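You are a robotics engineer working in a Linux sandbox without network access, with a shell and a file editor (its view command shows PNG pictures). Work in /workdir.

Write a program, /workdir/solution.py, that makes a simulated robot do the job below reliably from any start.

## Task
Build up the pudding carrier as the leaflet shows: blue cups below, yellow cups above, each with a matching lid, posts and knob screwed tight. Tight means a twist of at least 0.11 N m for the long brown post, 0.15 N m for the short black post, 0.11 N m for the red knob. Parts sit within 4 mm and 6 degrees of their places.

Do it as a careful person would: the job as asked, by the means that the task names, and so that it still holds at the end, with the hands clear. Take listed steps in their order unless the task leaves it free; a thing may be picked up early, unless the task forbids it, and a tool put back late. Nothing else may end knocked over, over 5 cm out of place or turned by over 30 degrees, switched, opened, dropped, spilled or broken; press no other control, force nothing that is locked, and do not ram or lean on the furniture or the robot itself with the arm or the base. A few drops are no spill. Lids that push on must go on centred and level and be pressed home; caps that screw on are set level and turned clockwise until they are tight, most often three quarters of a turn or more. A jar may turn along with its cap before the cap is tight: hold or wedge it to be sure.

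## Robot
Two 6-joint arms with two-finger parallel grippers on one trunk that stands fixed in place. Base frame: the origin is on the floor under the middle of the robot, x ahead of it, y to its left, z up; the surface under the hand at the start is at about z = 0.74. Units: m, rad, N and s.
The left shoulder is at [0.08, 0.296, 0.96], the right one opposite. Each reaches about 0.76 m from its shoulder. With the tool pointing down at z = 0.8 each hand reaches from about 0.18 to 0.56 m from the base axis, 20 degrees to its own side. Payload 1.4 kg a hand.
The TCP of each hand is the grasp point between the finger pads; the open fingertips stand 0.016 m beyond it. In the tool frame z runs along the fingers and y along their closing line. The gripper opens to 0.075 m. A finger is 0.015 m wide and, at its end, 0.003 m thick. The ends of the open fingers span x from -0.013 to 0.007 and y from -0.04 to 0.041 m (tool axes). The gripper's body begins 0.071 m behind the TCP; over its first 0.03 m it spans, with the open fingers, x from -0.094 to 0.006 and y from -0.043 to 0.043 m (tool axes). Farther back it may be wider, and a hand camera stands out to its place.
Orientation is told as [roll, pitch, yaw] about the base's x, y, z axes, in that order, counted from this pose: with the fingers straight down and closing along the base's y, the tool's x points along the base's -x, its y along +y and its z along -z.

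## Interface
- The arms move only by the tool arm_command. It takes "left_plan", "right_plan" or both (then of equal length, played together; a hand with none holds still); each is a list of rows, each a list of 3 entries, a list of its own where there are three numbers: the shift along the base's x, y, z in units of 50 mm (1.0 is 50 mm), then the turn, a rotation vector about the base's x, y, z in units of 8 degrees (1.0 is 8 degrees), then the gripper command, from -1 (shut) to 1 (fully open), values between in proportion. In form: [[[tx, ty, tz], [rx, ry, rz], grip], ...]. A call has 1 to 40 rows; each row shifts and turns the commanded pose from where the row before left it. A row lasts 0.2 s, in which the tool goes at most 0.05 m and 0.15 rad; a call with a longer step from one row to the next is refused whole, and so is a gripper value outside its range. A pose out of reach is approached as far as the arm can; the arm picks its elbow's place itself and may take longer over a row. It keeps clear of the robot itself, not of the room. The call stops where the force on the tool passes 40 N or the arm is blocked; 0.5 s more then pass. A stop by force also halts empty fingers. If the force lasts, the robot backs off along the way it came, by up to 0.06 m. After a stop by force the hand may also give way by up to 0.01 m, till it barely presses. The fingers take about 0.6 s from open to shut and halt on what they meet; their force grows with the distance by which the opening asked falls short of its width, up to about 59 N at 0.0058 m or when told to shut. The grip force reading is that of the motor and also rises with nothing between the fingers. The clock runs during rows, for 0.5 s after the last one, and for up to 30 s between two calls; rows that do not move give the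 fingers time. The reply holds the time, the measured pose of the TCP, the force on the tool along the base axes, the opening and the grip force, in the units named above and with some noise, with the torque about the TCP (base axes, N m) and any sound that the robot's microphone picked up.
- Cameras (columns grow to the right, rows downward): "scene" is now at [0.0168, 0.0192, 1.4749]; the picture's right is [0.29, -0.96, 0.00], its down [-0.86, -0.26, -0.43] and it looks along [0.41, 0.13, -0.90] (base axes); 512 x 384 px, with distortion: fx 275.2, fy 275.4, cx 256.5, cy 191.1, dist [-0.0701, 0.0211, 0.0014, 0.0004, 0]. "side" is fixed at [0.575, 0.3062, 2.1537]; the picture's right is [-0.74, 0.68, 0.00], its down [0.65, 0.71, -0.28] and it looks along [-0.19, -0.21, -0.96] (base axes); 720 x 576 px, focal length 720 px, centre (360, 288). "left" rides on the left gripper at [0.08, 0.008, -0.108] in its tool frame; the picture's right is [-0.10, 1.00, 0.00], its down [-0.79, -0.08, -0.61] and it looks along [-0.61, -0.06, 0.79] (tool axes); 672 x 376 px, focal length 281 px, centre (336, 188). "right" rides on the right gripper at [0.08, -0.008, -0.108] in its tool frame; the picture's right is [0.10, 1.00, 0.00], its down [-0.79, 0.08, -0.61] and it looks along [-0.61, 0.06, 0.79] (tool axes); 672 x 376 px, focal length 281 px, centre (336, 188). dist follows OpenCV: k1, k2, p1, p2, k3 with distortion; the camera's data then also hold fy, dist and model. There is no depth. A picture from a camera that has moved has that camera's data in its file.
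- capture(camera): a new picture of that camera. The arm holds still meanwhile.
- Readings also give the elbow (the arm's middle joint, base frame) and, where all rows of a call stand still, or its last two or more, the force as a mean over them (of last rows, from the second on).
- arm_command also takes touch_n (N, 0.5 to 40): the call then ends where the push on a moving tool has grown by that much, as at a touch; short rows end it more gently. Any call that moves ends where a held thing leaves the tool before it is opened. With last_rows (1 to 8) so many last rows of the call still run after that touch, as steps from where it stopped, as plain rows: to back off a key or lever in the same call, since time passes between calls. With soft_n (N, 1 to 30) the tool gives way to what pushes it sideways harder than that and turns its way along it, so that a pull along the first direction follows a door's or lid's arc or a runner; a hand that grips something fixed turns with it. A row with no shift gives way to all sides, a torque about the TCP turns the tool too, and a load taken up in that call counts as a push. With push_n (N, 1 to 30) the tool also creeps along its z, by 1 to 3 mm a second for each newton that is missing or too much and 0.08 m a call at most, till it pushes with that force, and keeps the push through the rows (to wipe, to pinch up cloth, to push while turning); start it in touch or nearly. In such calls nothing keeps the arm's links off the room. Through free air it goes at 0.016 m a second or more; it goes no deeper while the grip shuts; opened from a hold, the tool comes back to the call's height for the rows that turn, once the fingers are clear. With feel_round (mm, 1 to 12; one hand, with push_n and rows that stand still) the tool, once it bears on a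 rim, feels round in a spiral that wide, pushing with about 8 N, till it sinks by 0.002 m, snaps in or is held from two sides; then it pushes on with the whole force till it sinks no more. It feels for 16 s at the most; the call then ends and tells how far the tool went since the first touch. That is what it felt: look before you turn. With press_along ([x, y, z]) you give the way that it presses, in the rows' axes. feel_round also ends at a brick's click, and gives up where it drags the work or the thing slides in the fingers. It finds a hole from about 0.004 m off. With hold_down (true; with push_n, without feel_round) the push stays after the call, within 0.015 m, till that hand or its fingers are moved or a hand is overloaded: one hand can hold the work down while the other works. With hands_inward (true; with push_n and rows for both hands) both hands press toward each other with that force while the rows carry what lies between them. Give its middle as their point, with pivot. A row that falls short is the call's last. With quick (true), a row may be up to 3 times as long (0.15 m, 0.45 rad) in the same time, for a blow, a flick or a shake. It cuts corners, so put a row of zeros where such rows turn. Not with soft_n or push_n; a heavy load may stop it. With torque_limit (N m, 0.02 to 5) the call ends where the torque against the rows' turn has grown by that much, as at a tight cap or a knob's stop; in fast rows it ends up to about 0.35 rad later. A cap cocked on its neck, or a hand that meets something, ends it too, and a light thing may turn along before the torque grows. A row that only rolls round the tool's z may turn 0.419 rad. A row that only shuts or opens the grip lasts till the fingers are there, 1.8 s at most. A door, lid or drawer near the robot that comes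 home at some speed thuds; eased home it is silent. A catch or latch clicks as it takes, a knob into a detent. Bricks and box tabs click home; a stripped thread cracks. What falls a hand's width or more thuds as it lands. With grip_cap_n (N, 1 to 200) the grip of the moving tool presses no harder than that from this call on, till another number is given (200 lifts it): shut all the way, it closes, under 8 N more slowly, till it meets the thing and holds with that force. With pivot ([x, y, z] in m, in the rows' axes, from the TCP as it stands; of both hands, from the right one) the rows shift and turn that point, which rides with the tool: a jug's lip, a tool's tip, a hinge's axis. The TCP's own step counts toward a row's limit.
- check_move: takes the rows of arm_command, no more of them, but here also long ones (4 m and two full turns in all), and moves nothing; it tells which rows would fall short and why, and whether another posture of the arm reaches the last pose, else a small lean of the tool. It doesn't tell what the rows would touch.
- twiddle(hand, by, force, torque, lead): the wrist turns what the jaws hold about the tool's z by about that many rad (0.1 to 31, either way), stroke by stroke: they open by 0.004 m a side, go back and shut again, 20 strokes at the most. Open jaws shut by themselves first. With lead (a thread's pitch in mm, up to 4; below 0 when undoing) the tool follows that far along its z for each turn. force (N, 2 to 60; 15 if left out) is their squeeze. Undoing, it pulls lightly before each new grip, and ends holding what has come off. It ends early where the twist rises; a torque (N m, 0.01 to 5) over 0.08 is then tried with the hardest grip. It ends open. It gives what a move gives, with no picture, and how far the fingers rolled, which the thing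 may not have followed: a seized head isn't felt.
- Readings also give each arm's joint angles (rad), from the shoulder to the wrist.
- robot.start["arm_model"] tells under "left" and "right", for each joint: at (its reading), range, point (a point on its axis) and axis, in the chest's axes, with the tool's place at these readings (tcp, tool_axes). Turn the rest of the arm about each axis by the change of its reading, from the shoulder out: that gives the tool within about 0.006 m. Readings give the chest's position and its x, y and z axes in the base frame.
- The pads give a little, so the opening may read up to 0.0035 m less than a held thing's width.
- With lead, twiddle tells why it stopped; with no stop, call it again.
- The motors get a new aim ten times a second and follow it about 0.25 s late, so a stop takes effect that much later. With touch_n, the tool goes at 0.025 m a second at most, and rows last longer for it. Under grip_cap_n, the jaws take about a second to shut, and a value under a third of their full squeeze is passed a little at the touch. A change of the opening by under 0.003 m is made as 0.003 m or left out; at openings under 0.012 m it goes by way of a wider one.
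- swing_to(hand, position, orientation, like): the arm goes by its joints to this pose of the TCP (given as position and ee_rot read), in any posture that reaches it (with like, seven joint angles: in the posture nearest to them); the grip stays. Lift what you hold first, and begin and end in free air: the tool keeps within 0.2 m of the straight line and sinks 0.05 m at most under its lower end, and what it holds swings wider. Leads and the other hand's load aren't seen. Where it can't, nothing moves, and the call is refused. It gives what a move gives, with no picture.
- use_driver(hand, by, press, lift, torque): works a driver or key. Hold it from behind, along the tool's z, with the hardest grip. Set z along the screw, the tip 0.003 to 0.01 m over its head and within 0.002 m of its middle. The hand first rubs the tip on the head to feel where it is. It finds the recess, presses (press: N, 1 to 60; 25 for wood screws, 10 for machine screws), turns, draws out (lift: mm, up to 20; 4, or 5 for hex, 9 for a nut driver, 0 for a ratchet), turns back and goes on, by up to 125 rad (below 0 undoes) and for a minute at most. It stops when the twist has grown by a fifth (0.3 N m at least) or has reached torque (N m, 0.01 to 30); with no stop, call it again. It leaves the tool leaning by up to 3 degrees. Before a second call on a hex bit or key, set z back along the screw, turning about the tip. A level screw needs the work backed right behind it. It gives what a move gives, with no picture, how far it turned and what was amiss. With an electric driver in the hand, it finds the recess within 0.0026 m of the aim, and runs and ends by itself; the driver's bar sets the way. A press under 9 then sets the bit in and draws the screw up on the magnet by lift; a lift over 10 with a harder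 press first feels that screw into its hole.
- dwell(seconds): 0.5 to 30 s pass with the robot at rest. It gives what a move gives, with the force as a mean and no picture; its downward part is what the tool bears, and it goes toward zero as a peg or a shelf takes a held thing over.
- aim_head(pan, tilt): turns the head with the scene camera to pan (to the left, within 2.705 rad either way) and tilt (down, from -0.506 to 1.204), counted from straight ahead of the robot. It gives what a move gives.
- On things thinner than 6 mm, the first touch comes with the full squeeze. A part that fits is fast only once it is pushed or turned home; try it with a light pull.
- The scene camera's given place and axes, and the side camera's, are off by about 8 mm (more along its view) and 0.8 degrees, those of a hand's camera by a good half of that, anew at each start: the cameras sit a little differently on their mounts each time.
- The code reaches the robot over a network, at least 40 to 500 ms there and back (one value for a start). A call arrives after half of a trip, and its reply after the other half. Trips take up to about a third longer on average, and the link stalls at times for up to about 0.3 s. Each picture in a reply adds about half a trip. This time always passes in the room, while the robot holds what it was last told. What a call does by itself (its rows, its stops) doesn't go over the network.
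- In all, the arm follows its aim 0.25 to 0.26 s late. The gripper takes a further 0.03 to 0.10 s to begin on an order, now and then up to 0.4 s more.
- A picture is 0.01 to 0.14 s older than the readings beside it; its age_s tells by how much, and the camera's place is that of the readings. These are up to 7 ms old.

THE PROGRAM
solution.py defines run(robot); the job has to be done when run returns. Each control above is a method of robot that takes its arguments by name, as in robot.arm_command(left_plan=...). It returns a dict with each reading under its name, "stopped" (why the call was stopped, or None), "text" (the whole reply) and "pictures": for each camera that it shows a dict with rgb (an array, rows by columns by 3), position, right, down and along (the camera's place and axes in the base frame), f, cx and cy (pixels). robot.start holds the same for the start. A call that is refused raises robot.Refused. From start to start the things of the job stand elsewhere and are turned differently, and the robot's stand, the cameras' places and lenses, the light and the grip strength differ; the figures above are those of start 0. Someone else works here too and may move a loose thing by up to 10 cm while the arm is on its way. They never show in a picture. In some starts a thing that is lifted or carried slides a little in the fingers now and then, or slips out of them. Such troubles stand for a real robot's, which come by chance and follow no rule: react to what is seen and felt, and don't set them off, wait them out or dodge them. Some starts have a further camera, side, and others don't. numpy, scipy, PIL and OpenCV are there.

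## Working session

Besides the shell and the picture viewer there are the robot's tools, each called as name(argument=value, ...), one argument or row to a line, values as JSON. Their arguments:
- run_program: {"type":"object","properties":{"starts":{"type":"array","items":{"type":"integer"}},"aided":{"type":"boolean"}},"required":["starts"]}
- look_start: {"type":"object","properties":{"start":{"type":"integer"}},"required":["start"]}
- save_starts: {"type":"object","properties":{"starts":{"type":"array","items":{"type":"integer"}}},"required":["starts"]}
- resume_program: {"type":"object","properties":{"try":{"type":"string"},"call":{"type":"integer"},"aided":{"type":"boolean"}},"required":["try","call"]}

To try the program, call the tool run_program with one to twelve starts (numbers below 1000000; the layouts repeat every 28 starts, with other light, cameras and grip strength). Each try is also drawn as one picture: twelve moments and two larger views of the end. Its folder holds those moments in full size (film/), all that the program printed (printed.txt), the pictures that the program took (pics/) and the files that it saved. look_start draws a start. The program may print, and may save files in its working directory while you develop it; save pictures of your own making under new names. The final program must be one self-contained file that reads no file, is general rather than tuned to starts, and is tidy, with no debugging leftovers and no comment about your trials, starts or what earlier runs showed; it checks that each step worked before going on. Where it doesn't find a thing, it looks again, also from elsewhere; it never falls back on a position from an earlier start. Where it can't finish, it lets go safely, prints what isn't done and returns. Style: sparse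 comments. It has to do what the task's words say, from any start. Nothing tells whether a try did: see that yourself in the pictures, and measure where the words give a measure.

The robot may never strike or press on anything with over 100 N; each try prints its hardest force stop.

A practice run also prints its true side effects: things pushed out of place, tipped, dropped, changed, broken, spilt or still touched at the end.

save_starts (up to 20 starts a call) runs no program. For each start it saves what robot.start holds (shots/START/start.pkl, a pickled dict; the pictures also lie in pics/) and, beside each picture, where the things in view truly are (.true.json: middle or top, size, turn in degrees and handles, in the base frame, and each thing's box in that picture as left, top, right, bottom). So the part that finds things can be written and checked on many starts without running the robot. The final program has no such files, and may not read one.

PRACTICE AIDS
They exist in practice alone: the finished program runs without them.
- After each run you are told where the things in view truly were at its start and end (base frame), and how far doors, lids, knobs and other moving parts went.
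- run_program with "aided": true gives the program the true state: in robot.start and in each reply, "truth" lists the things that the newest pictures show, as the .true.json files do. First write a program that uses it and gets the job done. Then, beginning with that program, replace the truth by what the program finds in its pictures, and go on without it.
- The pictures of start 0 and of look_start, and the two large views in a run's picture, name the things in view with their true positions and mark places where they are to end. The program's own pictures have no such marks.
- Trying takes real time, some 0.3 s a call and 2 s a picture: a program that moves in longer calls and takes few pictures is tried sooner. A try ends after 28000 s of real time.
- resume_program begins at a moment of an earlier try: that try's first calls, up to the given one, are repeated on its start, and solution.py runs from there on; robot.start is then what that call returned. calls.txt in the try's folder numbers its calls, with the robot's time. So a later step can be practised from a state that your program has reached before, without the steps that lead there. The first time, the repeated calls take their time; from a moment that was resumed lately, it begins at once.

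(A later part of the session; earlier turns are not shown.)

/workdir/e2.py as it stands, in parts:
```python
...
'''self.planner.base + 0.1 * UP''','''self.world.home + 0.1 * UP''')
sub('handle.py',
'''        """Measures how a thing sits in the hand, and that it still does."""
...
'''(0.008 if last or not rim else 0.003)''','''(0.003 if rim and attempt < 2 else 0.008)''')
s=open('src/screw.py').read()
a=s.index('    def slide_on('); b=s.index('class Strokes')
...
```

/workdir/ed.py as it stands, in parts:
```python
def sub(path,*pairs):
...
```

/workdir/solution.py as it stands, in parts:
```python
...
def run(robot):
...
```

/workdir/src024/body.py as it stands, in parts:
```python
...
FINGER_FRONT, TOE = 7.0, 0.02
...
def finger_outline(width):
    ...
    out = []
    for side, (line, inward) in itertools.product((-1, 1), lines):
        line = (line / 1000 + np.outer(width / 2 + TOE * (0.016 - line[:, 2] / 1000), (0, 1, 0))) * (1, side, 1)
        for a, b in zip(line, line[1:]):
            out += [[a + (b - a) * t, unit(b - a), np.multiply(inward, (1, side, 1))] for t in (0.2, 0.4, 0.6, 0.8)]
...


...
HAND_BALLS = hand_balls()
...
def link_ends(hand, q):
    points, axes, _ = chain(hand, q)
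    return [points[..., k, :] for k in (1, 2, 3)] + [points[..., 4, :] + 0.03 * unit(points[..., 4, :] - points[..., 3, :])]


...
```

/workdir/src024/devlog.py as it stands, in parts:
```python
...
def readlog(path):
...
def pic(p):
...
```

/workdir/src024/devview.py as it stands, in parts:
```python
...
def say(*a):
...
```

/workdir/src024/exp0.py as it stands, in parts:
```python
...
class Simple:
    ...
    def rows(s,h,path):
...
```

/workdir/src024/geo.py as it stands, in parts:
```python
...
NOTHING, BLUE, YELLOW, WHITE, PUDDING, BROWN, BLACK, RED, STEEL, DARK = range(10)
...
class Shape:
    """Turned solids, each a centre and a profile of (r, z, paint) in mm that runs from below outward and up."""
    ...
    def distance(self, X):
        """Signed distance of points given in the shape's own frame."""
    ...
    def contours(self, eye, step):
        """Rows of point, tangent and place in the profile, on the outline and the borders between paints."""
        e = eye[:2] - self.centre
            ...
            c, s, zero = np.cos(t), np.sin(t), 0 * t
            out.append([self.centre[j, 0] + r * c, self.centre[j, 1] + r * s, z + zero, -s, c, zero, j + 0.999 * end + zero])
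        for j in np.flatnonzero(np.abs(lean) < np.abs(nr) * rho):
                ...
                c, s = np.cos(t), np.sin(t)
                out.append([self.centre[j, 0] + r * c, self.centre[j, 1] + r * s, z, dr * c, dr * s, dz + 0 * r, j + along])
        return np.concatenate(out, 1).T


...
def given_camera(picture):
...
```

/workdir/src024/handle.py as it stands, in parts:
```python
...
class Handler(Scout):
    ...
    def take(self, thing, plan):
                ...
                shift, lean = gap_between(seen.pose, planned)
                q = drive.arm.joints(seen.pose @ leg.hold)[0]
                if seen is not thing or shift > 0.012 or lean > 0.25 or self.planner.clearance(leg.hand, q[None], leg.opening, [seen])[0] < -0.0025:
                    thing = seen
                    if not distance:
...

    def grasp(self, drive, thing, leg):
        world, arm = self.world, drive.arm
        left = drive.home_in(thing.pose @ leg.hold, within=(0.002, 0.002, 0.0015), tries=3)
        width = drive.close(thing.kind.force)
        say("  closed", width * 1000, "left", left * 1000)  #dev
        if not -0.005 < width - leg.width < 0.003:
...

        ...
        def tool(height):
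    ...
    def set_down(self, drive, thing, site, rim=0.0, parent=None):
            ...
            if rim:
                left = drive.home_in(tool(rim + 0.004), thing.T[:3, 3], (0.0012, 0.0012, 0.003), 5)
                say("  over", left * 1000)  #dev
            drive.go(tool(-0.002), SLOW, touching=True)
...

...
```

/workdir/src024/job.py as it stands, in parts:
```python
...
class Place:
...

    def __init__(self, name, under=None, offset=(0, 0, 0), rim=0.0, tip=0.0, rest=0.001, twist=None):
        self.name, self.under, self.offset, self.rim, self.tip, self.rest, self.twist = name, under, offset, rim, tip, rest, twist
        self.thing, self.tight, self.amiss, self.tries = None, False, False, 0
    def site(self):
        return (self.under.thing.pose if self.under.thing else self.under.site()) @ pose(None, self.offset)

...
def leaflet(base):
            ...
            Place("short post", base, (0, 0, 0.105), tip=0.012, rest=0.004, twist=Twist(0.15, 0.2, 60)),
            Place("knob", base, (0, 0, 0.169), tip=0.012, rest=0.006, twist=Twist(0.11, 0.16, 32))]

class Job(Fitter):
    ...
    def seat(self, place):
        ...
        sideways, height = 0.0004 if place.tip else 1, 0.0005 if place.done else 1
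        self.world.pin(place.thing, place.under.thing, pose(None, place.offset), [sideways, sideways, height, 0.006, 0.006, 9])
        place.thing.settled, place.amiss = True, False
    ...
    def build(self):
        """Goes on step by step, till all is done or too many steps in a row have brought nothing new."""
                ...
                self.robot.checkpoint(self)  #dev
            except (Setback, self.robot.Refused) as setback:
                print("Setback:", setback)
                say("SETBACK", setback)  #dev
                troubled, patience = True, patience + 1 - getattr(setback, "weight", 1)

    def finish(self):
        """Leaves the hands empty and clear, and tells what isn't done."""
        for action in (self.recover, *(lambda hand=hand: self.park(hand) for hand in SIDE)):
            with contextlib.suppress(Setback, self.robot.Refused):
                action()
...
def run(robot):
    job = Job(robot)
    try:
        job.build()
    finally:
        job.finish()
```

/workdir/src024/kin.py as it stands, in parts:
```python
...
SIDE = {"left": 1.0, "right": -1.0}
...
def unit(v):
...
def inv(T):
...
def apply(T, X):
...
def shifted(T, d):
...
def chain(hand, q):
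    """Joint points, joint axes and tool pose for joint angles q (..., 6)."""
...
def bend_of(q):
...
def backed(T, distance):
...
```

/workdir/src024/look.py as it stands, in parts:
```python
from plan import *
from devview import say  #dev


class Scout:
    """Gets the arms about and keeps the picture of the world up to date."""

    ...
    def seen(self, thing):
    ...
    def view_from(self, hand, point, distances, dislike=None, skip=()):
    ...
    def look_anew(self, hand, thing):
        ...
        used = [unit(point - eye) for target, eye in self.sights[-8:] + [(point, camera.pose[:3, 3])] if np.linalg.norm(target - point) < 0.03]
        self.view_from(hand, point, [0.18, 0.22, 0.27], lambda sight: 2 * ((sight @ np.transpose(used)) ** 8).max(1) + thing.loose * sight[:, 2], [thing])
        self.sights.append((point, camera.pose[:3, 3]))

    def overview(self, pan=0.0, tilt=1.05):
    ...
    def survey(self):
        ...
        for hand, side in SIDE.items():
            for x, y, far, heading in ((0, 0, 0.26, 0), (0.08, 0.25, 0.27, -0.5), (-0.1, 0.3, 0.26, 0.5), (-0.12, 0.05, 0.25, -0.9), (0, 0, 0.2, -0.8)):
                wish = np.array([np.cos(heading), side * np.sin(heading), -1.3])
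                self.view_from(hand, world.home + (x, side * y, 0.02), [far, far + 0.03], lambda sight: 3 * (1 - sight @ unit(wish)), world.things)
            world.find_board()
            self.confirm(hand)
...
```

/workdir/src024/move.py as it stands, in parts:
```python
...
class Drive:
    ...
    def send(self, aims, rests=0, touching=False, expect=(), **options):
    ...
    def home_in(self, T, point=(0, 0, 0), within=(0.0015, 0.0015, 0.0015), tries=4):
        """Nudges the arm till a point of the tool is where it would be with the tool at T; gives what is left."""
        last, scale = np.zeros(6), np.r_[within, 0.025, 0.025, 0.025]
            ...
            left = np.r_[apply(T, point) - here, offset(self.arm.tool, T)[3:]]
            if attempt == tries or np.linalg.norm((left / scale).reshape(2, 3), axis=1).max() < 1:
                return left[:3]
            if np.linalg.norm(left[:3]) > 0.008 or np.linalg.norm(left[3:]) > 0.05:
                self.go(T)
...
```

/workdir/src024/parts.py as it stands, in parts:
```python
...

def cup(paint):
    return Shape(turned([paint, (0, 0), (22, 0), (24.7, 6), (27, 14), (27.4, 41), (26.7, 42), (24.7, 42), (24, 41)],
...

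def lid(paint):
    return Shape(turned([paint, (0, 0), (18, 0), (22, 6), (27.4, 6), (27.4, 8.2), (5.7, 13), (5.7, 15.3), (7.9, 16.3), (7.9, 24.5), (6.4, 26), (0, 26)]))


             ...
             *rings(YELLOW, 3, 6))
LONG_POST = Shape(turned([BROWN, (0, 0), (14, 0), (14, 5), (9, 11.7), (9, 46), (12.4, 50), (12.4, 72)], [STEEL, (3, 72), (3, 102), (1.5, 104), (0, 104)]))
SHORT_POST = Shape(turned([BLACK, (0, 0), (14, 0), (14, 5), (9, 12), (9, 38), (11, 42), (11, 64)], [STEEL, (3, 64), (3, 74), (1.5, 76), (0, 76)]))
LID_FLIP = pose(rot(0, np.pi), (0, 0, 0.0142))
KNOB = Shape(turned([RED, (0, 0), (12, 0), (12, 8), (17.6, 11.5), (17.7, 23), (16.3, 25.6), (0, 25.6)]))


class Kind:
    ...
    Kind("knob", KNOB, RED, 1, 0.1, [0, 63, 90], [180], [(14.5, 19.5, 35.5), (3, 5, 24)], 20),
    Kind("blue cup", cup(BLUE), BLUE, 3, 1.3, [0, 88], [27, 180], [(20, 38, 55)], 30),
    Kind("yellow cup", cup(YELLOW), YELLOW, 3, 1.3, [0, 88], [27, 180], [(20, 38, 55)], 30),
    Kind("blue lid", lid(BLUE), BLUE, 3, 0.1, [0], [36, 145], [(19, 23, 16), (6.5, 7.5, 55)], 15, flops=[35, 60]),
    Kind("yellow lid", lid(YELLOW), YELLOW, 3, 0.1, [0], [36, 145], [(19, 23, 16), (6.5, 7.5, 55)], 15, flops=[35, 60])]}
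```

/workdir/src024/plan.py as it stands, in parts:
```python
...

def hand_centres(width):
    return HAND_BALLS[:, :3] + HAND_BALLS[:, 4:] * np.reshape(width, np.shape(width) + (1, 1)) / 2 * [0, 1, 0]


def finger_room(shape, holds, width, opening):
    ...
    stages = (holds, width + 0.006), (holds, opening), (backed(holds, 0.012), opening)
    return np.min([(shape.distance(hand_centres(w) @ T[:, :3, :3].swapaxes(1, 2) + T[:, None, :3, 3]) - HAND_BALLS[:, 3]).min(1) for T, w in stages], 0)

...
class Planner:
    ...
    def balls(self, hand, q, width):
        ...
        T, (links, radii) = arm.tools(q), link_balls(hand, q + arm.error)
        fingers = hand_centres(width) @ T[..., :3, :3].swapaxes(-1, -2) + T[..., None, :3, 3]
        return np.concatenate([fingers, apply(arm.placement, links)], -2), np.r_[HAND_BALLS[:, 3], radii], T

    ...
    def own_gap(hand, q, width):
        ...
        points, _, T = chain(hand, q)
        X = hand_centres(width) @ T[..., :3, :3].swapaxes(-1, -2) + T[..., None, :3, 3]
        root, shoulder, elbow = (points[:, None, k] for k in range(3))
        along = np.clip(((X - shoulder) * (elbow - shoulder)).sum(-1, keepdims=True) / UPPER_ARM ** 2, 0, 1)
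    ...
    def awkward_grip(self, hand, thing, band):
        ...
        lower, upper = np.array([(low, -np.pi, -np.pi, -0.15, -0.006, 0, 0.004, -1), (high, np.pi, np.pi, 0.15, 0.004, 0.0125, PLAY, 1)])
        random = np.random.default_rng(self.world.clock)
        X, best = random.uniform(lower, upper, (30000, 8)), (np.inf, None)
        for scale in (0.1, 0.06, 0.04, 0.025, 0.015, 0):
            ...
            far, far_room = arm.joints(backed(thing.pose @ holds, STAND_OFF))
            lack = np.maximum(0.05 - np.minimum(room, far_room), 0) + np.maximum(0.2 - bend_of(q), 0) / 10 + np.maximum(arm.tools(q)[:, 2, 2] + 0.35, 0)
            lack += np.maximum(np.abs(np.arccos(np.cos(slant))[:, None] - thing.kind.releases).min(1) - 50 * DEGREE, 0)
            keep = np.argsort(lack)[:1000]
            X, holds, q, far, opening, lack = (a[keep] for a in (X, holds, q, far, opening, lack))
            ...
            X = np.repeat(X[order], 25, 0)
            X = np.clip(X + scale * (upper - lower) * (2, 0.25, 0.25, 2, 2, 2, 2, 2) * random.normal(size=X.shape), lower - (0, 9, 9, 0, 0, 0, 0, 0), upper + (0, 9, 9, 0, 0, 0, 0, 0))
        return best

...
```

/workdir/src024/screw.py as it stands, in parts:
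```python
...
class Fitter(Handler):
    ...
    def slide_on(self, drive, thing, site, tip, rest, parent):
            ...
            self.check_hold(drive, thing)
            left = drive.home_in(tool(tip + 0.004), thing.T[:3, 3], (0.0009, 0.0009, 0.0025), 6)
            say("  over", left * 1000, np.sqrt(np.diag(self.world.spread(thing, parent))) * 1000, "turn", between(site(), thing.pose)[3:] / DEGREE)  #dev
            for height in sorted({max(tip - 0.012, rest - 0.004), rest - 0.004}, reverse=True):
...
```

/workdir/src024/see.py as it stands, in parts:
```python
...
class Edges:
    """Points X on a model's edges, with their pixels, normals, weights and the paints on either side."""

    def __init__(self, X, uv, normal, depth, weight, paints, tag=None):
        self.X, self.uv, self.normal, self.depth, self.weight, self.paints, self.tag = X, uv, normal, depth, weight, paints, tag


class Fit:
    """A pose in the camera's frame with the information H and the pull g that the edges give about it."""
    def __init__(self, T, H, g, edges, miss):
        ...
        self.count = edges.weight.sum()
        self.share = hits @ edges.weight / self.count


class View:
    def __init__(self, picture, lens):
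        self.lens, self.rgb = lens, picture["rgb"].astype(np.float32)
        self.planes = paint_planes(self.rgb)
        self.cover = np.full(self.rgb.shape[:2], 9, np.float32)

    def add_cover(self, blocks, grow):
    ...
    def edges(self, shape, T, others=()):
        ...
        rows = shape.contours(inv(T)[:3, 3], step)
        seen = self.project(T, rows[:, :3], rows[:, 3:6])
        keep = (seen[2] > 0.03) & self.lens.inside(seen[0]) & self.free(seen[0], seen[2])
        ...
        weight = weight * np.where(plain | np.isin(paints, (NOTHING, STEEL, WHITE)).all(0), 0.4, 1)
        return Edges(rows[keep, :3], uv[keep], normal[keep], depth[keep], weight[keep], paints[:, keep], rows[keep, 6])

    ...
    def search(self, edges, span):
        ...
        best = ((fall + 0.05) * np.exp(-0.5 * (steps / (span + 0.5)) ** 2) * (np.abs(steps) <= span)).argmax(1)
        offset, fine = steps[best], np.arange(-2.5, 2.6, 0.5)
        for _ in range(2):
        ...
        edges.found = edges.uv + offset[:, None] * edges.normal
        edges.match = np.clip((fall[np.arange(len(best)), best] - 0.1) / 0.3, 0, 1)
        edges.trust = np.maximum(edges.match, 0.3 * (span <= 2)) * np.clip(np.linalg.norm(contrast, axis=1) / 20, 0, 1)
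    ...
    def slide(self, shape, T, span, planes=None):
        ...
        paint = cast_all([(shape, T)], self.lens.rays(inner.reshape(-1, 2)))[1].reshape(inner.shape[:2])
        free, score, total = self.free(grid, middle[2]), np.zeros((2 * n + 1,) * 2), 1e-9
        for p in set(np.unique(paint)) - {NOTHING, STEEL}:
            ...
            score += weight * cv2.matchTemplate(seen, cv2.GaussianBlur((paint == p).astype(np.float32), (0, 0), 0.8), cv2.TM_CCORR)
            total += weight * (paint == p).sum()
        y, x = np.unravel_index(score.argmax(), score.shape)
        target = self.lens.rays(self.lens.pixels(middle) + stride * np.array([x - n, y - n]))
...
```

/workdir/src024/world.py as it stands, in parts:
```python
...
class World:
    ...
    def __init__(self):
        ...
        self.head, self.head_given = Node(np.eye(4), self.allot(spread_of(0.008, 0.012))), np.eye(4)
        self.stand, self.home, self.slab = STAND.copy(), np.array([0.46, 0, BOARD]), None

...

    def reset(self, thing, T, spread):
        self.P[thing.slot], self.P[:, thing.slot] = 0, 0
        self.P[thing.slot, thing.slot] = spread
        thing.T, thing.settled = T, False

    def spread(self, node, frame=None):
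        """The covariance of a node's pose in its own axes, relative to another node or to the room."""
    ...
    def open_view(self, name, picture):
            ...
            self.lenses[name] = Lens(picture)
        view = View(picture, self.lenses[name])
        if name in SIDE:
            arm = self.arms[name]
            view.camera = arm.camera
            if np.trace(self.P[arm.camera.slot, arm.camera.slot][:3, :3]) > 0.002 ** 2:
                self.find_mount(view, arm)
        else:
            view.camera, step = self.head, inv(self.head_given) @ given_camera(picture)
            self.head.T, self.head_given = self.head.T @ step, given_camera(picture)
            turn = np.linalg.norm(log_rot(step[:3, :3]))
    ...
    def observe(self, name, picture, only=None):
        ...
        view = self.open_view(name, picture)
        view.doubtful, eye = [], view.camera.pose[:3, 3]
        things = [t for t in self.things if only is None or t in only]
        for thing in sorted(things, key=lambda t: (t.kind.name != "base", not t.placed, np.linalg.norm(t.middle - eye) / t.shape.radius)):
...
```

```bash
cd /workdir && cat > e1.py <<'EOF'
from ed import sub
sub('geo.py',
 '"""Rows of point, tangent and place in the profile, on the outline and the borders between paints."""','"""Rows of point and tangent, on the outline and the borders between paints."""',
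 'z + zero, -s, c, zero, j + 0.999 * end + zero])','z + zero, -s, c, zero])',
 'dz + 0 * r, j + along])','dz + 0 * r])')
sub('see.py',
 '''    """Points X on a model's edges, with their pixels, normals, weights and the paints on either side."""

    def __init__(self, X, uv, normal, depth, weight, paints, tag=None):
        self.X, self.uv, self.normal, self.depth, self.weight, self.paints, self.tag = X, uv, normal, depth, weight, paints, tag
''','''    """Points X on a model's edges, with their pixels, normals, weights and the paints on either side.
    A search adds where each was found, how well the paints match there and how far to trust it."""

    def __init__(self, X, uv, normal, depth, weight, paints):
        self.X, self.uv, self.normal, self.depth, self.weight, self.paints = X, uv, normal, depth, weight, paints
        self.found = self.match = self.trust = None
''',
 '''        self.share = hits @ edges.weight / self.count
''','''        self.share = hits @ edges.weight / self.count
        self.likeness = self.score = self.size = self.rank = 0.0
''',
 '''    def __init__(self, picture, lens):
        self.lens, self.rgb = lens, picture["rgb"].astype(np.float32)
        self.planes = paint_planes(self.rgb)
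        self.cover = np.full(self.rgb.shape[:2], 9, np.float32)
''','''    """A picture, with the means to fit models to it."""

    def __init__(self, picture, lens, camera):
        self.lens, self.camera, self.rgb = lens, camera, picture["rgb"].astype(np.float32)
        self.planes = paint_planes(self.rgb)
        self.cover = np.full(self.rgb.shape[:2], 9, np.float32)
        self.doubtful, self.depth, self.spots, self.expected = [], None, None, None
''',
 'paints[:, keep], rows[keep, 6])','paints[:, keep])',
 'self.project(T, rows[:, :3], rows[:, 3:6])','self.project(T, rows[:, :3], rows[:, 3:])')
sub('world.py',
 '''        view = View(picture, self.lenses[name])
        if name in SIDE:
            arm = self.arms[name]
            view.camera = arm.camera
''','''        view = View(picture, self.lenses[name], self.arms[name].camera if name in SIDE else self.head)
        if name in SIDE:
            arm = self.arms[name]
''',
 '''            view.camera, step = self.head, inv(self.head_given) @ given_camera(picture)
''','''            step = inv(self.head_given) @ given_camera(picture)
''',
 '''        view.doubtful, eye = [], view.camera.pose[:3, 3]
''','''        eye = view.camera.pose[:3, 3]
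''',
 'STAND.copy(), np.array([0.46, 0, BOARD]), None','STAND.copy(), np.r_[WORK_AREA.mean(0)[:2], BOARD], None')
sub('move.py',
 '''where it would be with the tool at T; gives what is left."""''','''where it would be with the tool at T."""''',
 '''            if attempt == tries or np.linalg.norm((left / scale).reshape(2, 3), axis=1).max() < 1:
                return left[:3]
''','''            self.left = left[:3]  #dev
            if attempt == tries or np.linalg.norm((left / scale).reshape(2, 3), axis=1).max() < 1:
                return
''')
sub('handle.py',
 'left = drive.home_in(thing.pose @ leg.hold','drive.home_in(thing.pose @ leg.hold',
 '"left", left * 1000)','"left", drive.left * 1000)',
 'left = drive.home_in(tool(rim + 0.004)','drive.home_in(tool(rim + 0.004)',
 'say("  over", left * 1000)','say("  over", drive.left * 1000)')
sub('screw.py',
 'left = drive.home_in(tool(tip + 0.004)','drive.home_in(tool(tip + 0.004)',
 'say("  over", left * 1000,','say("  over", drive.left * 1000,')
sub('job.py','Twist(0.11, 0.16, 32)','Twist(0.11, 0.175, 32)')
EOF
python e1.py
cat > build.py <<'EOF'
"""python build.py [dev]: writes solution.py (single file)."""
import re,sys,ast
MODS=[('kin','Poses and the arms\' kinematics'),('geo','Shapes and lenses'),('parts','The parts of the carrier'),('body','The robot\'s own shape'),
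      ('see','Fitting models to pictures'),('world','What is where'),('move','Moving an arm'),('plan','Planning grips and ways'),
      ('look','Looking round'),('handle','Taking and placing'),('screw','Screwing'),('job','The job')]
HEAD='''"""Builds up the pudding carrier.

Models of the parts are fitted to the cameras' pictures, and one filter keeps track of the parts and of where the arms
truly are. Each part is brought to its place, by new grips if need be, and checked there; posts and knob are turned in
strokes till they stand their torque. After any setback the job looks again and goes on from what it sees.
"""
import contextlib
import itertools

import cv2
import numpy as np
from scipy.sparse.csgraph import dijkstra
from scipy.spatial import ConvexHull
from scipy.spatial.distance import cdist
from scipy.spatial.transform import Rotation
'''
out=HEAD
for m,title in MODS:
    L=[l for l in open('/workdir/src/%s.py'%m).read().split('\n') if not l.rstrip().endswith('#dev') and not re.match(r'(from \S+ )?import ',l)]
    out+='\n\n# --- %s ---\n\n'%title+'\n'.join(L).strip('\n')+'\n'
ast.parse(out)
open('/workdir/solution.py','w').write(out)
print(out.count('\n'),'lines; longest',max(map(len,out.split('\n'))))
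EOF
python build.py
cat > lint.py <<'EOF'
import ast,collections,re,builtins
src=open('/workdir/solution.py').read(); t=ast.parse(src)
loads=collections.Counter(); 
for n in ast.walk(t):
    if isinstance(n,ast.Name) and isinstance(n.ctx,ast.Load): loads[n.id]+=1
    if isinstance(n,ast.Attribute) and isinstance(n.ctx,ast.Load): loads[n.attr]+=1
for n in ast.walk(t):
    if isinstance(n,(ast.FunctionDef,ast.ClassDef)) and not loads[n.name] and not n.name.startswith('__'): print('unused def',n.name,n.lineno)
    if isinstance(n,ast.Attribute) and isinstance(n.ctx,ast.Store) and not loads[n.attr]: print('unused attr',n.attr,n.lineno)
top=set()
for n in t.body:
    if isinstance(n,ast.Assign):
        for x in ast.walk(n):
            if isinstance(x,ast.Name) and isinstance(x.ctx,ast.Store):
                if x.id in top and x.id.isupper(): print('twice',x.id)
                top.add(x.id)
                if not loads[x.id]: print('unused const',x.id,n.lineno)
    elif isinstance(n,(ast.FunctionDef,ast.ClassDef)):
        if n.name in top: print('twice',n.name)
        top.add(n.name)
    elif isinstance(n,(ast.Import,ast.ImportFrom)):
        for a in n.names: top.add(a.asname or a.name)
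def check(f,outer):
    st={x.id for x in ast.walk(f) if isinstance(x,ast.Name) and isinstance(x.ctx,ast.Store)}|{a.arg for x in ast.walk(f) if isinstance(x,ast.arguments) for a in x.args+x.kwonlyargs+[y for y in (x.vararg,x.kwarg) if y]}|{x.name for x in ast.walk(f) if isinstance(x,(ast.FunctionDef,ast.ExceptHandler)) and x is not f}
    ld={x.id for x in ast.walk(f) if isinstance(x,ast.Name) and isinstance(x.ctx,ast.Load)}
    for v in st-ld-{'_','self','cls',None}: print('unused local',f.name,v,f.lineno)
    for v in ld-st-top-set(dir(builtins)): print('UNDEFINED',f.name,v,f.lineno)
    for v in st&top&{x for x in top if x.islower()}: print('shadows',f.name,v,f.lineno)
for n in t.body:
    if isinstance(n,ast.FunctionDef): check(n,top)
    if isinstance(n,ast.ClassDef):
        for m in n.body:
            if isinstance(m,ast.FunctionDef): check(m,top)
for i,l in enumerate(src.split('\n'),1):
    if len(l)>150: print('long',i,len(l))
    if re.search(r'#dev|say\(|robot\.(note|drawn|stroke|checkpoint)|open\(.*["\']w',l): print('DEV',i,l)
EOF
python lint.py
```

```text
2555 lines; longest 183
unused def reset 896
shadows chain points 99
shadows jacobian points 126
shadows read_joints side 176
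shadows __init__ rows 217
shadows __init__ a 217
shadows skin a 259
shadows cast run 269
shadows contours side 289
shadows contours run 289
shadows __init__ points 319
shadows rod a 341
shadows turned run 422
shadows finger_corners side 488
shadows finger_corners rows 488
shadows hand_blocks side 500
shadows finger_outline side 505
shadows finger_outline a 505
shadows finger_outline line 505
shadows hand_balls side 518
unused local link_ends axes 536
shadows link_ends points 536
shadows link_balls a 541
shadows gravity_torques points 547
shadows paint_planes a 561
shadows project run 620
shadows edges a 627
shadows edges rows 627
shadows search offset 647
shadows search points 647
shadows render a 692
shadows likeness kind 700
unused local slide total 715
shadows slide a 715
shadows __init__ kind 777
shadows refresh points 840
shadows blocks a 851
shadows try_flip lid 1100
shadows guesses a 1131
shadows guesses kind 1131
shadows identify kind 1152
shadows chart a 1181
shadows suspects kind 1203
shadows discover kind 1214
shadows wanted kind 1248
shadows reconsider kind 1266
shadows send rows 1313
shadows aims a 1359
shadows usual rows 1484
shadows usual kind 1484
shadows best kind 1513
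shadows __init__ side 1523
shadows __init__ kind 1523
shadows own_gap points 1593
shadows awkward_grip a 1638
shadows route a 1696
shadows route kind 1696
shadows joined a 1763
shadows transit a 1794
shadows survey side 1910
shadows confirm kind 1938
shadows search side 1953
shadows __init__ offset 2280
shadows leaflet cup 2302
shadows inspect side 2460
long 437 153
long 444 154
long 1474 152
long 1650 152
long 1664 183
long 1903 154
long 1924 152
long 2057 157
```

```bash
cd /workdir && cat > e2.py <<'EOF'
from ed import sub
sub('world.py','''    def reset(self, thing, T, spread):
        self.P[thing.slot], self.P[:, thing.slot] = 0, 0
        self.P[thing.slot, thing.slot] = spread
        thing.T, thing.settled = T, False

''','')
sub('parts.py',
'''(6.4, 26), (0, 26)]))''','''(6.4, 26), (0, 26)]))''',
'''(27.4, 6), (27.4, 8.2), (5.7, 13), (5.7, 15.3), (7.9, 16.3)''','''(27.4, 6), (27.4, 8.2), (5.7, 13),
                         (5.7, 15.3), (7.9, 16.3)''',
'''(12.4, 50), (12.4, 72)], [STEEL''','''(12.4, 50), (12.4, 72)],
                         [STEEL''',
'''(11, 42), (11, 64)], [STEEL''','''(11, 42), (11, 64)],
                          [STEEL''',
'''LID_FLIP = pose(rot(0, np.pi), (0, 0, 0.0142))
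KNOB = Shape(turned([RED, (0, 0), (12, 0), (12, 8), (17.6, 11.5), (17.7, 23), (16.3, 25.6), (0, 25.6)]))
''','''KNOB = Shape(turned([RED, (0, 0), (12, 0), (12, 8), (17.6, 11.5), (17.7, 23), (16.3, 25.6), (0, 25.6)]))
LID_FLIP = pose(rot(0, np.pi), (0, 0, 0.0142))
''',
'def cup(paint)','def cup_shape(paint)','def lid(paint)','def lid_shape(paint)','cup(BLUE)','cup_shape(BLUE)','cup(YELLOW)','cup_shape(YELLOW)',
'lid(BLUE)','lid_shape(BLUE)','lid(YELLOW)','lid_shape(YELLOW)')
sub('body.py',
'''    for side, (line, inward) in itertools.product((-1, 1), lines):
        line = (line / 1000 + np.outer(width / 2 + TOE * (0.016 - line[:, 2] / 1000), (0, 1, 0))) * (1, side, 1)
        for a, b in zip(line, line[1:]):''','''    for side, (edge, inward) in itertools.product((-1, 1), lines):
        edge = (edge / 1000 + np.outer(width / 2 + TOE * (0.016 - edge[:, 2] / 1000), (0, 1, 0))) * (1, side, 1)
        for a, b in zip(edge, edge[1:]):''',
'''    points, axes, _ = chain(hand, q)
    return [points''','''    points = chain(hand, q)[0]
    return [points''')
s=open('src/see.py').read()
a=s.index('        offset, fine = steps[best]'); b=s.index('        edges.match = np.clip')
s=s[:a]+s[a:b].replace('offset','shift')+s[b:]
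open('src/see.py','w').write(s)
sub('plan.py',
'''    return np.min([(shape.distance(hand_centres(w) @ T[:, :3, :3].swapaxes(1, 2) + T[:, None, :3, 3]) - HAND_BALLS[:, 3]).min(1) for T, w in stages], 0)''',
'''    return np.min([(shape.distance(hand_centres(T, w)) - HAND_BALLS[:, 3]).min(1) for T, w in stages], 0)''',
'''def hand_centres(width):
    return HAND_BALLS[:, :3] + HAND_BALLS[:, 4:] * np.reshape(width, np.shape(width) + (1, 1)) / 2 * [0, 1, 0]
''','''def hand_centres(T, width):
    return apply(T, HAND_BALLS[:, :3] + HAND_BALLS[:, 4:] * np.reshape(width, np.shape(width) + (1, 1)) / 2 * [0, 1, 0])
''',
'''        fingers = hand_centres(width) @ T[..., :3, :3].swapaxes(-1, -2) + T[..., None, :3, 3]
        return np.concatenate([fingers, apply''','''        return np.concatenate([hand_centres(T, width), apply''',
'''        X = hand_centres(width) @ T[..., :3, :3].swapaxes(-1, -2) + T[..., None, :3, 3]
''','''        X = hand_centres(T, width)
''',
'''            lack = np.maximum(0.05 - np.minimum(room, far_room), 0) + np.maximum(0.2 - bend_of(q), 0) / 10 + np.maximum(arm.tools(q)[:, 2, 2] + 0.35, 0)
''','''            lack = np.maximum(0.05 - np.minimum(room, far_room), 0) + np.maximum(0.2 - bend_of(q), 0) / 10
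            lack += np.maximum(arm.tools(q)[:, 2, 2] + 0.35, 0)
''',
'''            X = np.clip(X + scale * (upper - lower) * (2, 0.25, 0.25, 2, 2, 2, 2, 2) * random.normal(size=X.shape), lower - (0, 9, 9, 0, 0, 0, 0, 0), upper + (0, 9, 9, 0, 0, 0, 0, 0))
''','''            X = X + scale * (upper - lower) * np.where(cyclic, 0.25, 2) * random.normal(size=X.shape)
            X = np.where(cyclic, X, np.clip(X, lower, upper))
''',
'''        random = np.random.default_rng(self.world.clock)
        X, best''','''        random, cyclic = np.random.default_rng(self.world.clock), upper == np.pi
        X, best''')
sub('look.py',
'''            for x, y, far, heading in ((0, 0, 0.26, 0), (0.08, 0.25, 0.27, -0.5), (-0.1, 0.3, 0.26, 0.5), (-0.12, 0.05, 0.25, -0.9), (0, 0, 0.2, -0.8)):
                wish = np.array([np.cos(heading), side * np.sin(heading), -1.3])
                self.view_from(hand, world.home + (x, side * y, 0.02), [far, far + 0.03], lambda sight: 3 * (1 - sight @ unit(wish)), world.things)
''','''            for x, y, far, heading in SURVEY:
                wish = unit([np.cos(heading), side * np.sin(heading), -1.3])
                self.view_from(hand, world.home + (x, side * y, 0.02), [far, far + 0.03], lambda sight: 3 * (1 - sight @ wish), world.things)
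''',
'''from devview import say  #dev
''','''from devview import say  #dev

# A hand's first views: the point looked at (from the base, ahead and to the hand's side), the distance and the heading.
SURVEY = (0, 0, 0.26, 0), (0.08, 0.25, 0.27, -0.5), (-0.1, 0.3, 0.26, 0.5), (-0.12, 0.05, 0.25, -0.9), (0, 0, 0.2, -0.8)
''',
'''        self.view_from(hand, point, [0.18, 0.22, 0.27], lambda sight: 2 * ((sight @ np.transpose(used)) ** 8).max(1) + thing.loose * sight[:, 2], [thing])
''','''        self.view_from(hand, point, [0.18, 0.22, 0.27],
                       lambda sight: 2 * ((sight @ np.transpose(used)) ** 8).max(1) + thing.loose * sight[:, 2], [thing])
''')
sub('job.py','def __init__(self, name, under=None, offset=(0, 0, 0),','def __init__(self, name, under=None, at=(0, 0, 0),',
'self.name, self.under, self.offset, self.rim, self.tip, self.rest, self.twist = name, under, offset, rim','self.name, self.under, self.at, self.rim, self.tip, self.rest, self.twist = name, under, at, rim',
'@ pose(None, self.offset)','@ pose(None, self.at)','pose(None, place.offset)','pose(None, place.at)',
'''            except (Setback, self.robot.Refused) as setback:
                print("Setback:", setback)
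                say("SETBACK", setback)  #dev
''','''            except Exception as setback:
                print("Setback:", setback)
                say("SETBACK", setback if isinstance(setback, Setback) else __import__("traceback").format_exc())  #dev
''',
'contextlib.suppress(Setback, self.robot.Refused)','contextlib.suppress(Exception)',
'''    job = Job(robot)
    try:
        job.build()
    finally:
        job.finish()''','''    job = Job(robot)
    job.build()
    job.finish()''')
EOF
python e2.py && python build.py && python lint.py | grep -v shadows; awk 'length>140' solution.py | wc -l; awk 'length>145 {print NR": "$0}' solution.py
```

```text
2557 lines; longest 157
unused local slide total 718
long 2061 157
15
1021:             if other is not thing and apart < 1.3 * (thing.shape.reach / np.linalg.norm(middle) + other.shape.reach / np.linalg.norm(there)) + 0.05:
1405:             self.send([np.where(stuck, way * np.maximum(way * aim, way * self.aim + np.maximum(np.abs(step), 0.002) * 0.8), aim)], expect=["reach"])
1788:                 stops += [(stack, q) for q, room in (arm.joints(shifted(T, z * UP)) for z in levels - T[2, 3]) if room > 0.08 and bend_of(q) > 0.3]
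2012:                 if seen is not thing or shift > 0.012 or lean > 0.25 or self.planner.clearance(leg.hand, q[None], leg.opening, [seen])[0] < -0.0025:
2061:         paths = [drive.straight(backed(tool, 0.045)), self.planner.lifting(drive.hand, 0.045), *(drive.straight(shifted(tool, 0.045 * way)) for way in ways)]
2078:             posts = self.planner.viewpoints(hand, point, [0.22, 0.26, 0.3, 0.34], lambda sight: 2 * (sight @ across) ** 2 + 3 * (sight @ own) ** 2)
```

```bash
cd /workdir && cat > e3.py <<'EOF'
from ed import sub
sub('see.py','free, score, total = self.free(grid, middle[2]), np.zeros((2 * n + 1,) * 2), 1e-9','free, score = self.free(grid, middle[2]), np.zeros((2 * n + 1,) * 2)',
'            total += weight * (paint == p).sum()\n','')
sub('world.py','''            if other is not thing and apart < 1.3 * (thing.shape.reach / np.linalg.norm(middle) + other.shape.reach / np.linalg.norm(there)) + 0.05:
''','''            size = thing.shape.reach / np.linalg.norm(middle) + other.shape.reach / np.linalg.norm(there)
            if other is not thing and apart < 1.3 * size + 0.05:
''')
sub('move.py','''            self.send([np.where(stuck, way * np.maximum(way * aim, way * self.aim + np.maximum(np.abs(step), 0.002) * 0.8), aim)], expect=["reach"])
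''','''            harder = way * np.maximum(way * aim, way * self.aim + np.maximum(np.abs(step), 0.002) * 0.8)
            self.send([np.where(stuck, harder, aim)], expect=["reach"])
''')
sub('plan.py','''                stops += [(stack, q) for q, room in (arm.joints(shifted(T, z * UP)) for z in levels - T[2, 3]) if room > 0.08 and bend_of(q) > 0.3]
''','''                column = (arm.joints(shifted(T, z * UP)) for z in levels - T[2, 3])
                stops += [(stack, q) for q, room in column if room > 0.08 and bend_of(q) > 0.3]
''')
sub('handle.py','''                q = drive.arm.joints(seen.pose @ leg.hold)[0]
                if seen is not thing or shift > 0.012 or lean > 0.25 or self.planner.clearance(leg.hand, q[None], leg.opening, [seen])[0] < -0.0025:
''','''                gap = self.planner.clearance(leg.hand, drive.arm.joints(seen.pose @ leg.hold)[0][None], leg.opening, [seen])[0]
                if seen is not thing or shift > 0.012 or lean > 0.25 or gap < -0.0025:
''',
'''        paths = [drive.straight(backed(tool, 0.045)), self.planner.lifting(drive.hand, 0.045), *(drive.straight(shifted(tool, 0.045 * way)) for way in ways)]
''','''        paths = [drive.straight(backed(tool, 0.045)), self.planner.lifting(drive.hand, 0.045)]
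        paths += [drive.straight(shifted(tool, 0.045 * way)) for way in ways]
''',
'''            posts = self.planner.viewpoints(hand, point, [0.22, 0.26, 0.3, 0.34], lambda sight: 2 * (sight @ across) ** 2 + 3 * (sight @ own) ** 2)
''','''            posts = self.planner.viewpoints(hand, point, [0.22, 0.26, 0.3, 0.34],
                                            lambda sight: 2 * (sight @ across) ** 2 + 3 * (sight @ own) ** 2)
''')
EOF
python e3.py && python build.py && python lint.py | grep -v shadows; cp solution.py sol_025.py; head -c 1500 runs/024_start7/calls.txt; ls runs/024_start7 | grep -v cp_; ls runs/024_start7/pics | wc -l; df -h /workdir | tail -1
cat > t_rp.py <<'EOF'
# replay the first calls of a logged run through solution.py, to see that it gives the same commands
import sys; sys.path.insert(0,'src')
from devlog import *
import solution
L=[r for r in readlog('runs/'+sys.argv[1]) if not r[0].startswith('note')]; N=int(sys.argv[2])
class Stop(BaseException): pass
def dec(d): return {**d,'pictures':{c:pic(p) for c,p in d.get('pictures',{}).items()}}
class R:
    Refused=KeyError; start=dec(L[0][2]); n=0
    def __getattr__(s,name):
        def f(**kw):
            s.n+=1; a,k,rep=L[s.n]
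            ok=a==name and k.keys()==kw.keys() and all(np.shape(x:=[np.r_[r[0],r[1],r[2]] for r in k[key]])==np.shape(y:=[np.r_[r[0],r[1],r[2]] for r in kw[key]]) and np.allclose(x,y,atol=2e-2) for key in k if 'plan' in key)
            if not ok or s.n>=N: print('stop at',s.n,a,name,ok); raise Stop
            return dec(rep)
        return f
try: solution.run(R())
except Stop: pass
EOF
time python t_rp.py 024_start7 120
```

```text
2561 lines; longest 145
1 10.6 s arm_command
2 12.9 s arm_command
3 14.1 s aim_head
4 14.2 s capture
5 18.7 s arm_command
6 18.9 s capture
7 21.9 s arm_command
8 22.0 s capture
9 24.5 s arm_command
10 24.6 s capture
11 27.7 s arm_command
12 27.9 s capture
13 30.9 s arm_command
14 31.1 s capture
15 33.5 s arm_command
16 33.6 s capture
17 36.9 s arm_command
18 37.0 s capture
19 40.2 s arm_command
20 40.3 s capture
21 43.2 s arm_command
22 43.3 s capture
23 45.6 s arm_command
24 45.7 s capture
25 49.0 s arm_command
26 52.2 s arm_command
27 52.3 s capture
28 55.1 s arm_command
29 55.2 s capture
30 57.4 s arm_command
31 57.5 s capture
32 60.5 s arm_command
33 60.6 s capture
34 63.6 s arm_command
35 63.7 s capture
36 67.6 s arm_command
37 68.7 s aim_head
38 68.8 s capture
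39 73.4 s arm_command
40 73.5 s capture
41 106.3 s arm_command
42 107.4 s arm_command
43 107.5 s capture
44 109.1 s arm_command
45 109.2 s capture
46 111.0 s arm_command
47 112.0 s arm_command
48 114.2 s arm_command
49 115.6 s arm_command
50 115.7 s capture
51 120.2 s arm_command
52 120.3 s capture
53 121.8 s arm_command
54 121.9 s capture
55 123.6 s arm_command
56 124.6 s arm_command
57 125.6 s arm_command
58 127.5 s arm_command
59 127.6 s capture
60 161.3 s arm_command
61 164.3 s arm_command
62 165.4 s arm_command
63 165.5 s capture
64 167.2 s arm_command
65 167.3 s capture
66 169.0 s arm_command
67 171.0 s arm_command
68 172.4 s arm_command
69 172.6 s capture
70 178.9 s arm_command
71 179.0 s capture
72 180.5 s arm_command
73 180.6 s calls.txt
dev.txt
film
film.png
log.pkl
o
pics
printed.txt
solution.py
506
/dev/vda        252G   13G   69G  16% /
stop at 70 arm_command arm_command False
real	1m45.643s
user	2m2.045s
sys	0m0.671s
```

```bash
cd /workdir && sed -n 1,16p runs/024_start7/dev.txt | cut -c1-200; diff <(cd src024; cat kin.py geo.py) <(cd src; cat kin.py geo.py) | head -30; mkdir -p old && sed 's#/workdir/src/%s#/workdir/src024/%s#; s#/workdir/solution.py#/workdir/old/solution.py#' build.py > old/b.py && python old/b.py && sed "s#import solution#sys.path.insert(0,'old'); import solution#" t_rp.py > t_rp_old.py && python t_rp_old.py 024_start7 90
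```

```text
40|73 checkpoint 
40|73 stage knob [0.605 0.054 0.766]
40|73 take knob left [0.605 0.054 0.766] cost 4.87 tilt 0.01 tool 29.99 [ 0.419 -0.107  0.754]
48|114   closed 35.10 left [-0.587 -0.244 -0.689]
50|116   in hand True 0.56 [    7.4    -0.9    19.4  -689.3 -2536.1   139.3] [  1.4   1.1   1.   22.5  22.1 139.9]
52|120   in hand True 0.77 [    7.3    -0.8    19.6  -691.7 -2544.6   142.3] [  1.2   0.9   0.9  15.9  15.4 139.8]
54|122   in hand True 0.78 [    7.4    -0.9    19.5  -690.8 -2545.9   147.9] [  1.    0.8   0.8  13.2  12.3 139.8]
55|124   down [ 0.065  0.632 -0.959]
59|128 stage short post [0.342 0.    0.764]
59|128 take short post right [0.342 0.    0.764] cost 8.09 tilt 93.77 tool 3.79 [ 0.379 -0.275  0.768]
67|171   closed 21.00 left [1.787 0.473 0.28 ]
69|172   in hand True 0.80 [  -55.2     0.1     9.2 -2214.6   -10.7 -2227. ] [ 1.2  0.6  0.9  8.5 17.3  2.9]
71|179   in hand True 0.82 [ -55.4    0.     9.3 2214.4   11.1 2228.1] [ 1.   0.5  0.8  6.8 13.1  2.5]
73|180   in hand True 0.77 [ -55.4    0.     9.4 2214.    10.4 2227.9] [ 1.   0.4  0.8  6.2 11.4  2.4]
74|182   down [-0.  -0.6 -2.9]
78|186 take long post left [0.333 0.082 0.766] cost 2.24 tilt 89.42 tool 39.63 [0.48  0.045 0.767]
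278c278
<         """Rows of point, tangent and place in the profile, on the outline and the borders between paints."""
---
>         """Rows of point and tangent, on the outline and the borders between paints."""
291c291
<             out.append([self.centre[j, 0] + r * c, self.centre[j, 1] + r * s, z + zero, -s, c, zero, j + 0.999 * end + zero])
---
>             out.append([self.centre[j, 0] + r * c, self.centre[j, 1] + r * s, z + zero, -s, c, zero])
300c300
<                 out.append([self.centre[j, 0] + r * c, self.centre[j, 1] + r * s, z, dr * c, dr * s, dz + 0 * r, j + along])
---
>                 out.append([self.centre[j, 0] + r * c, self.centre[j, 1] + r * s, z, dr * c, dr * s, dz + 0 * r])
2550 lines; longest 183
stop at 70 arm_command arm_command False
stop at 71 capture arm_command False
```

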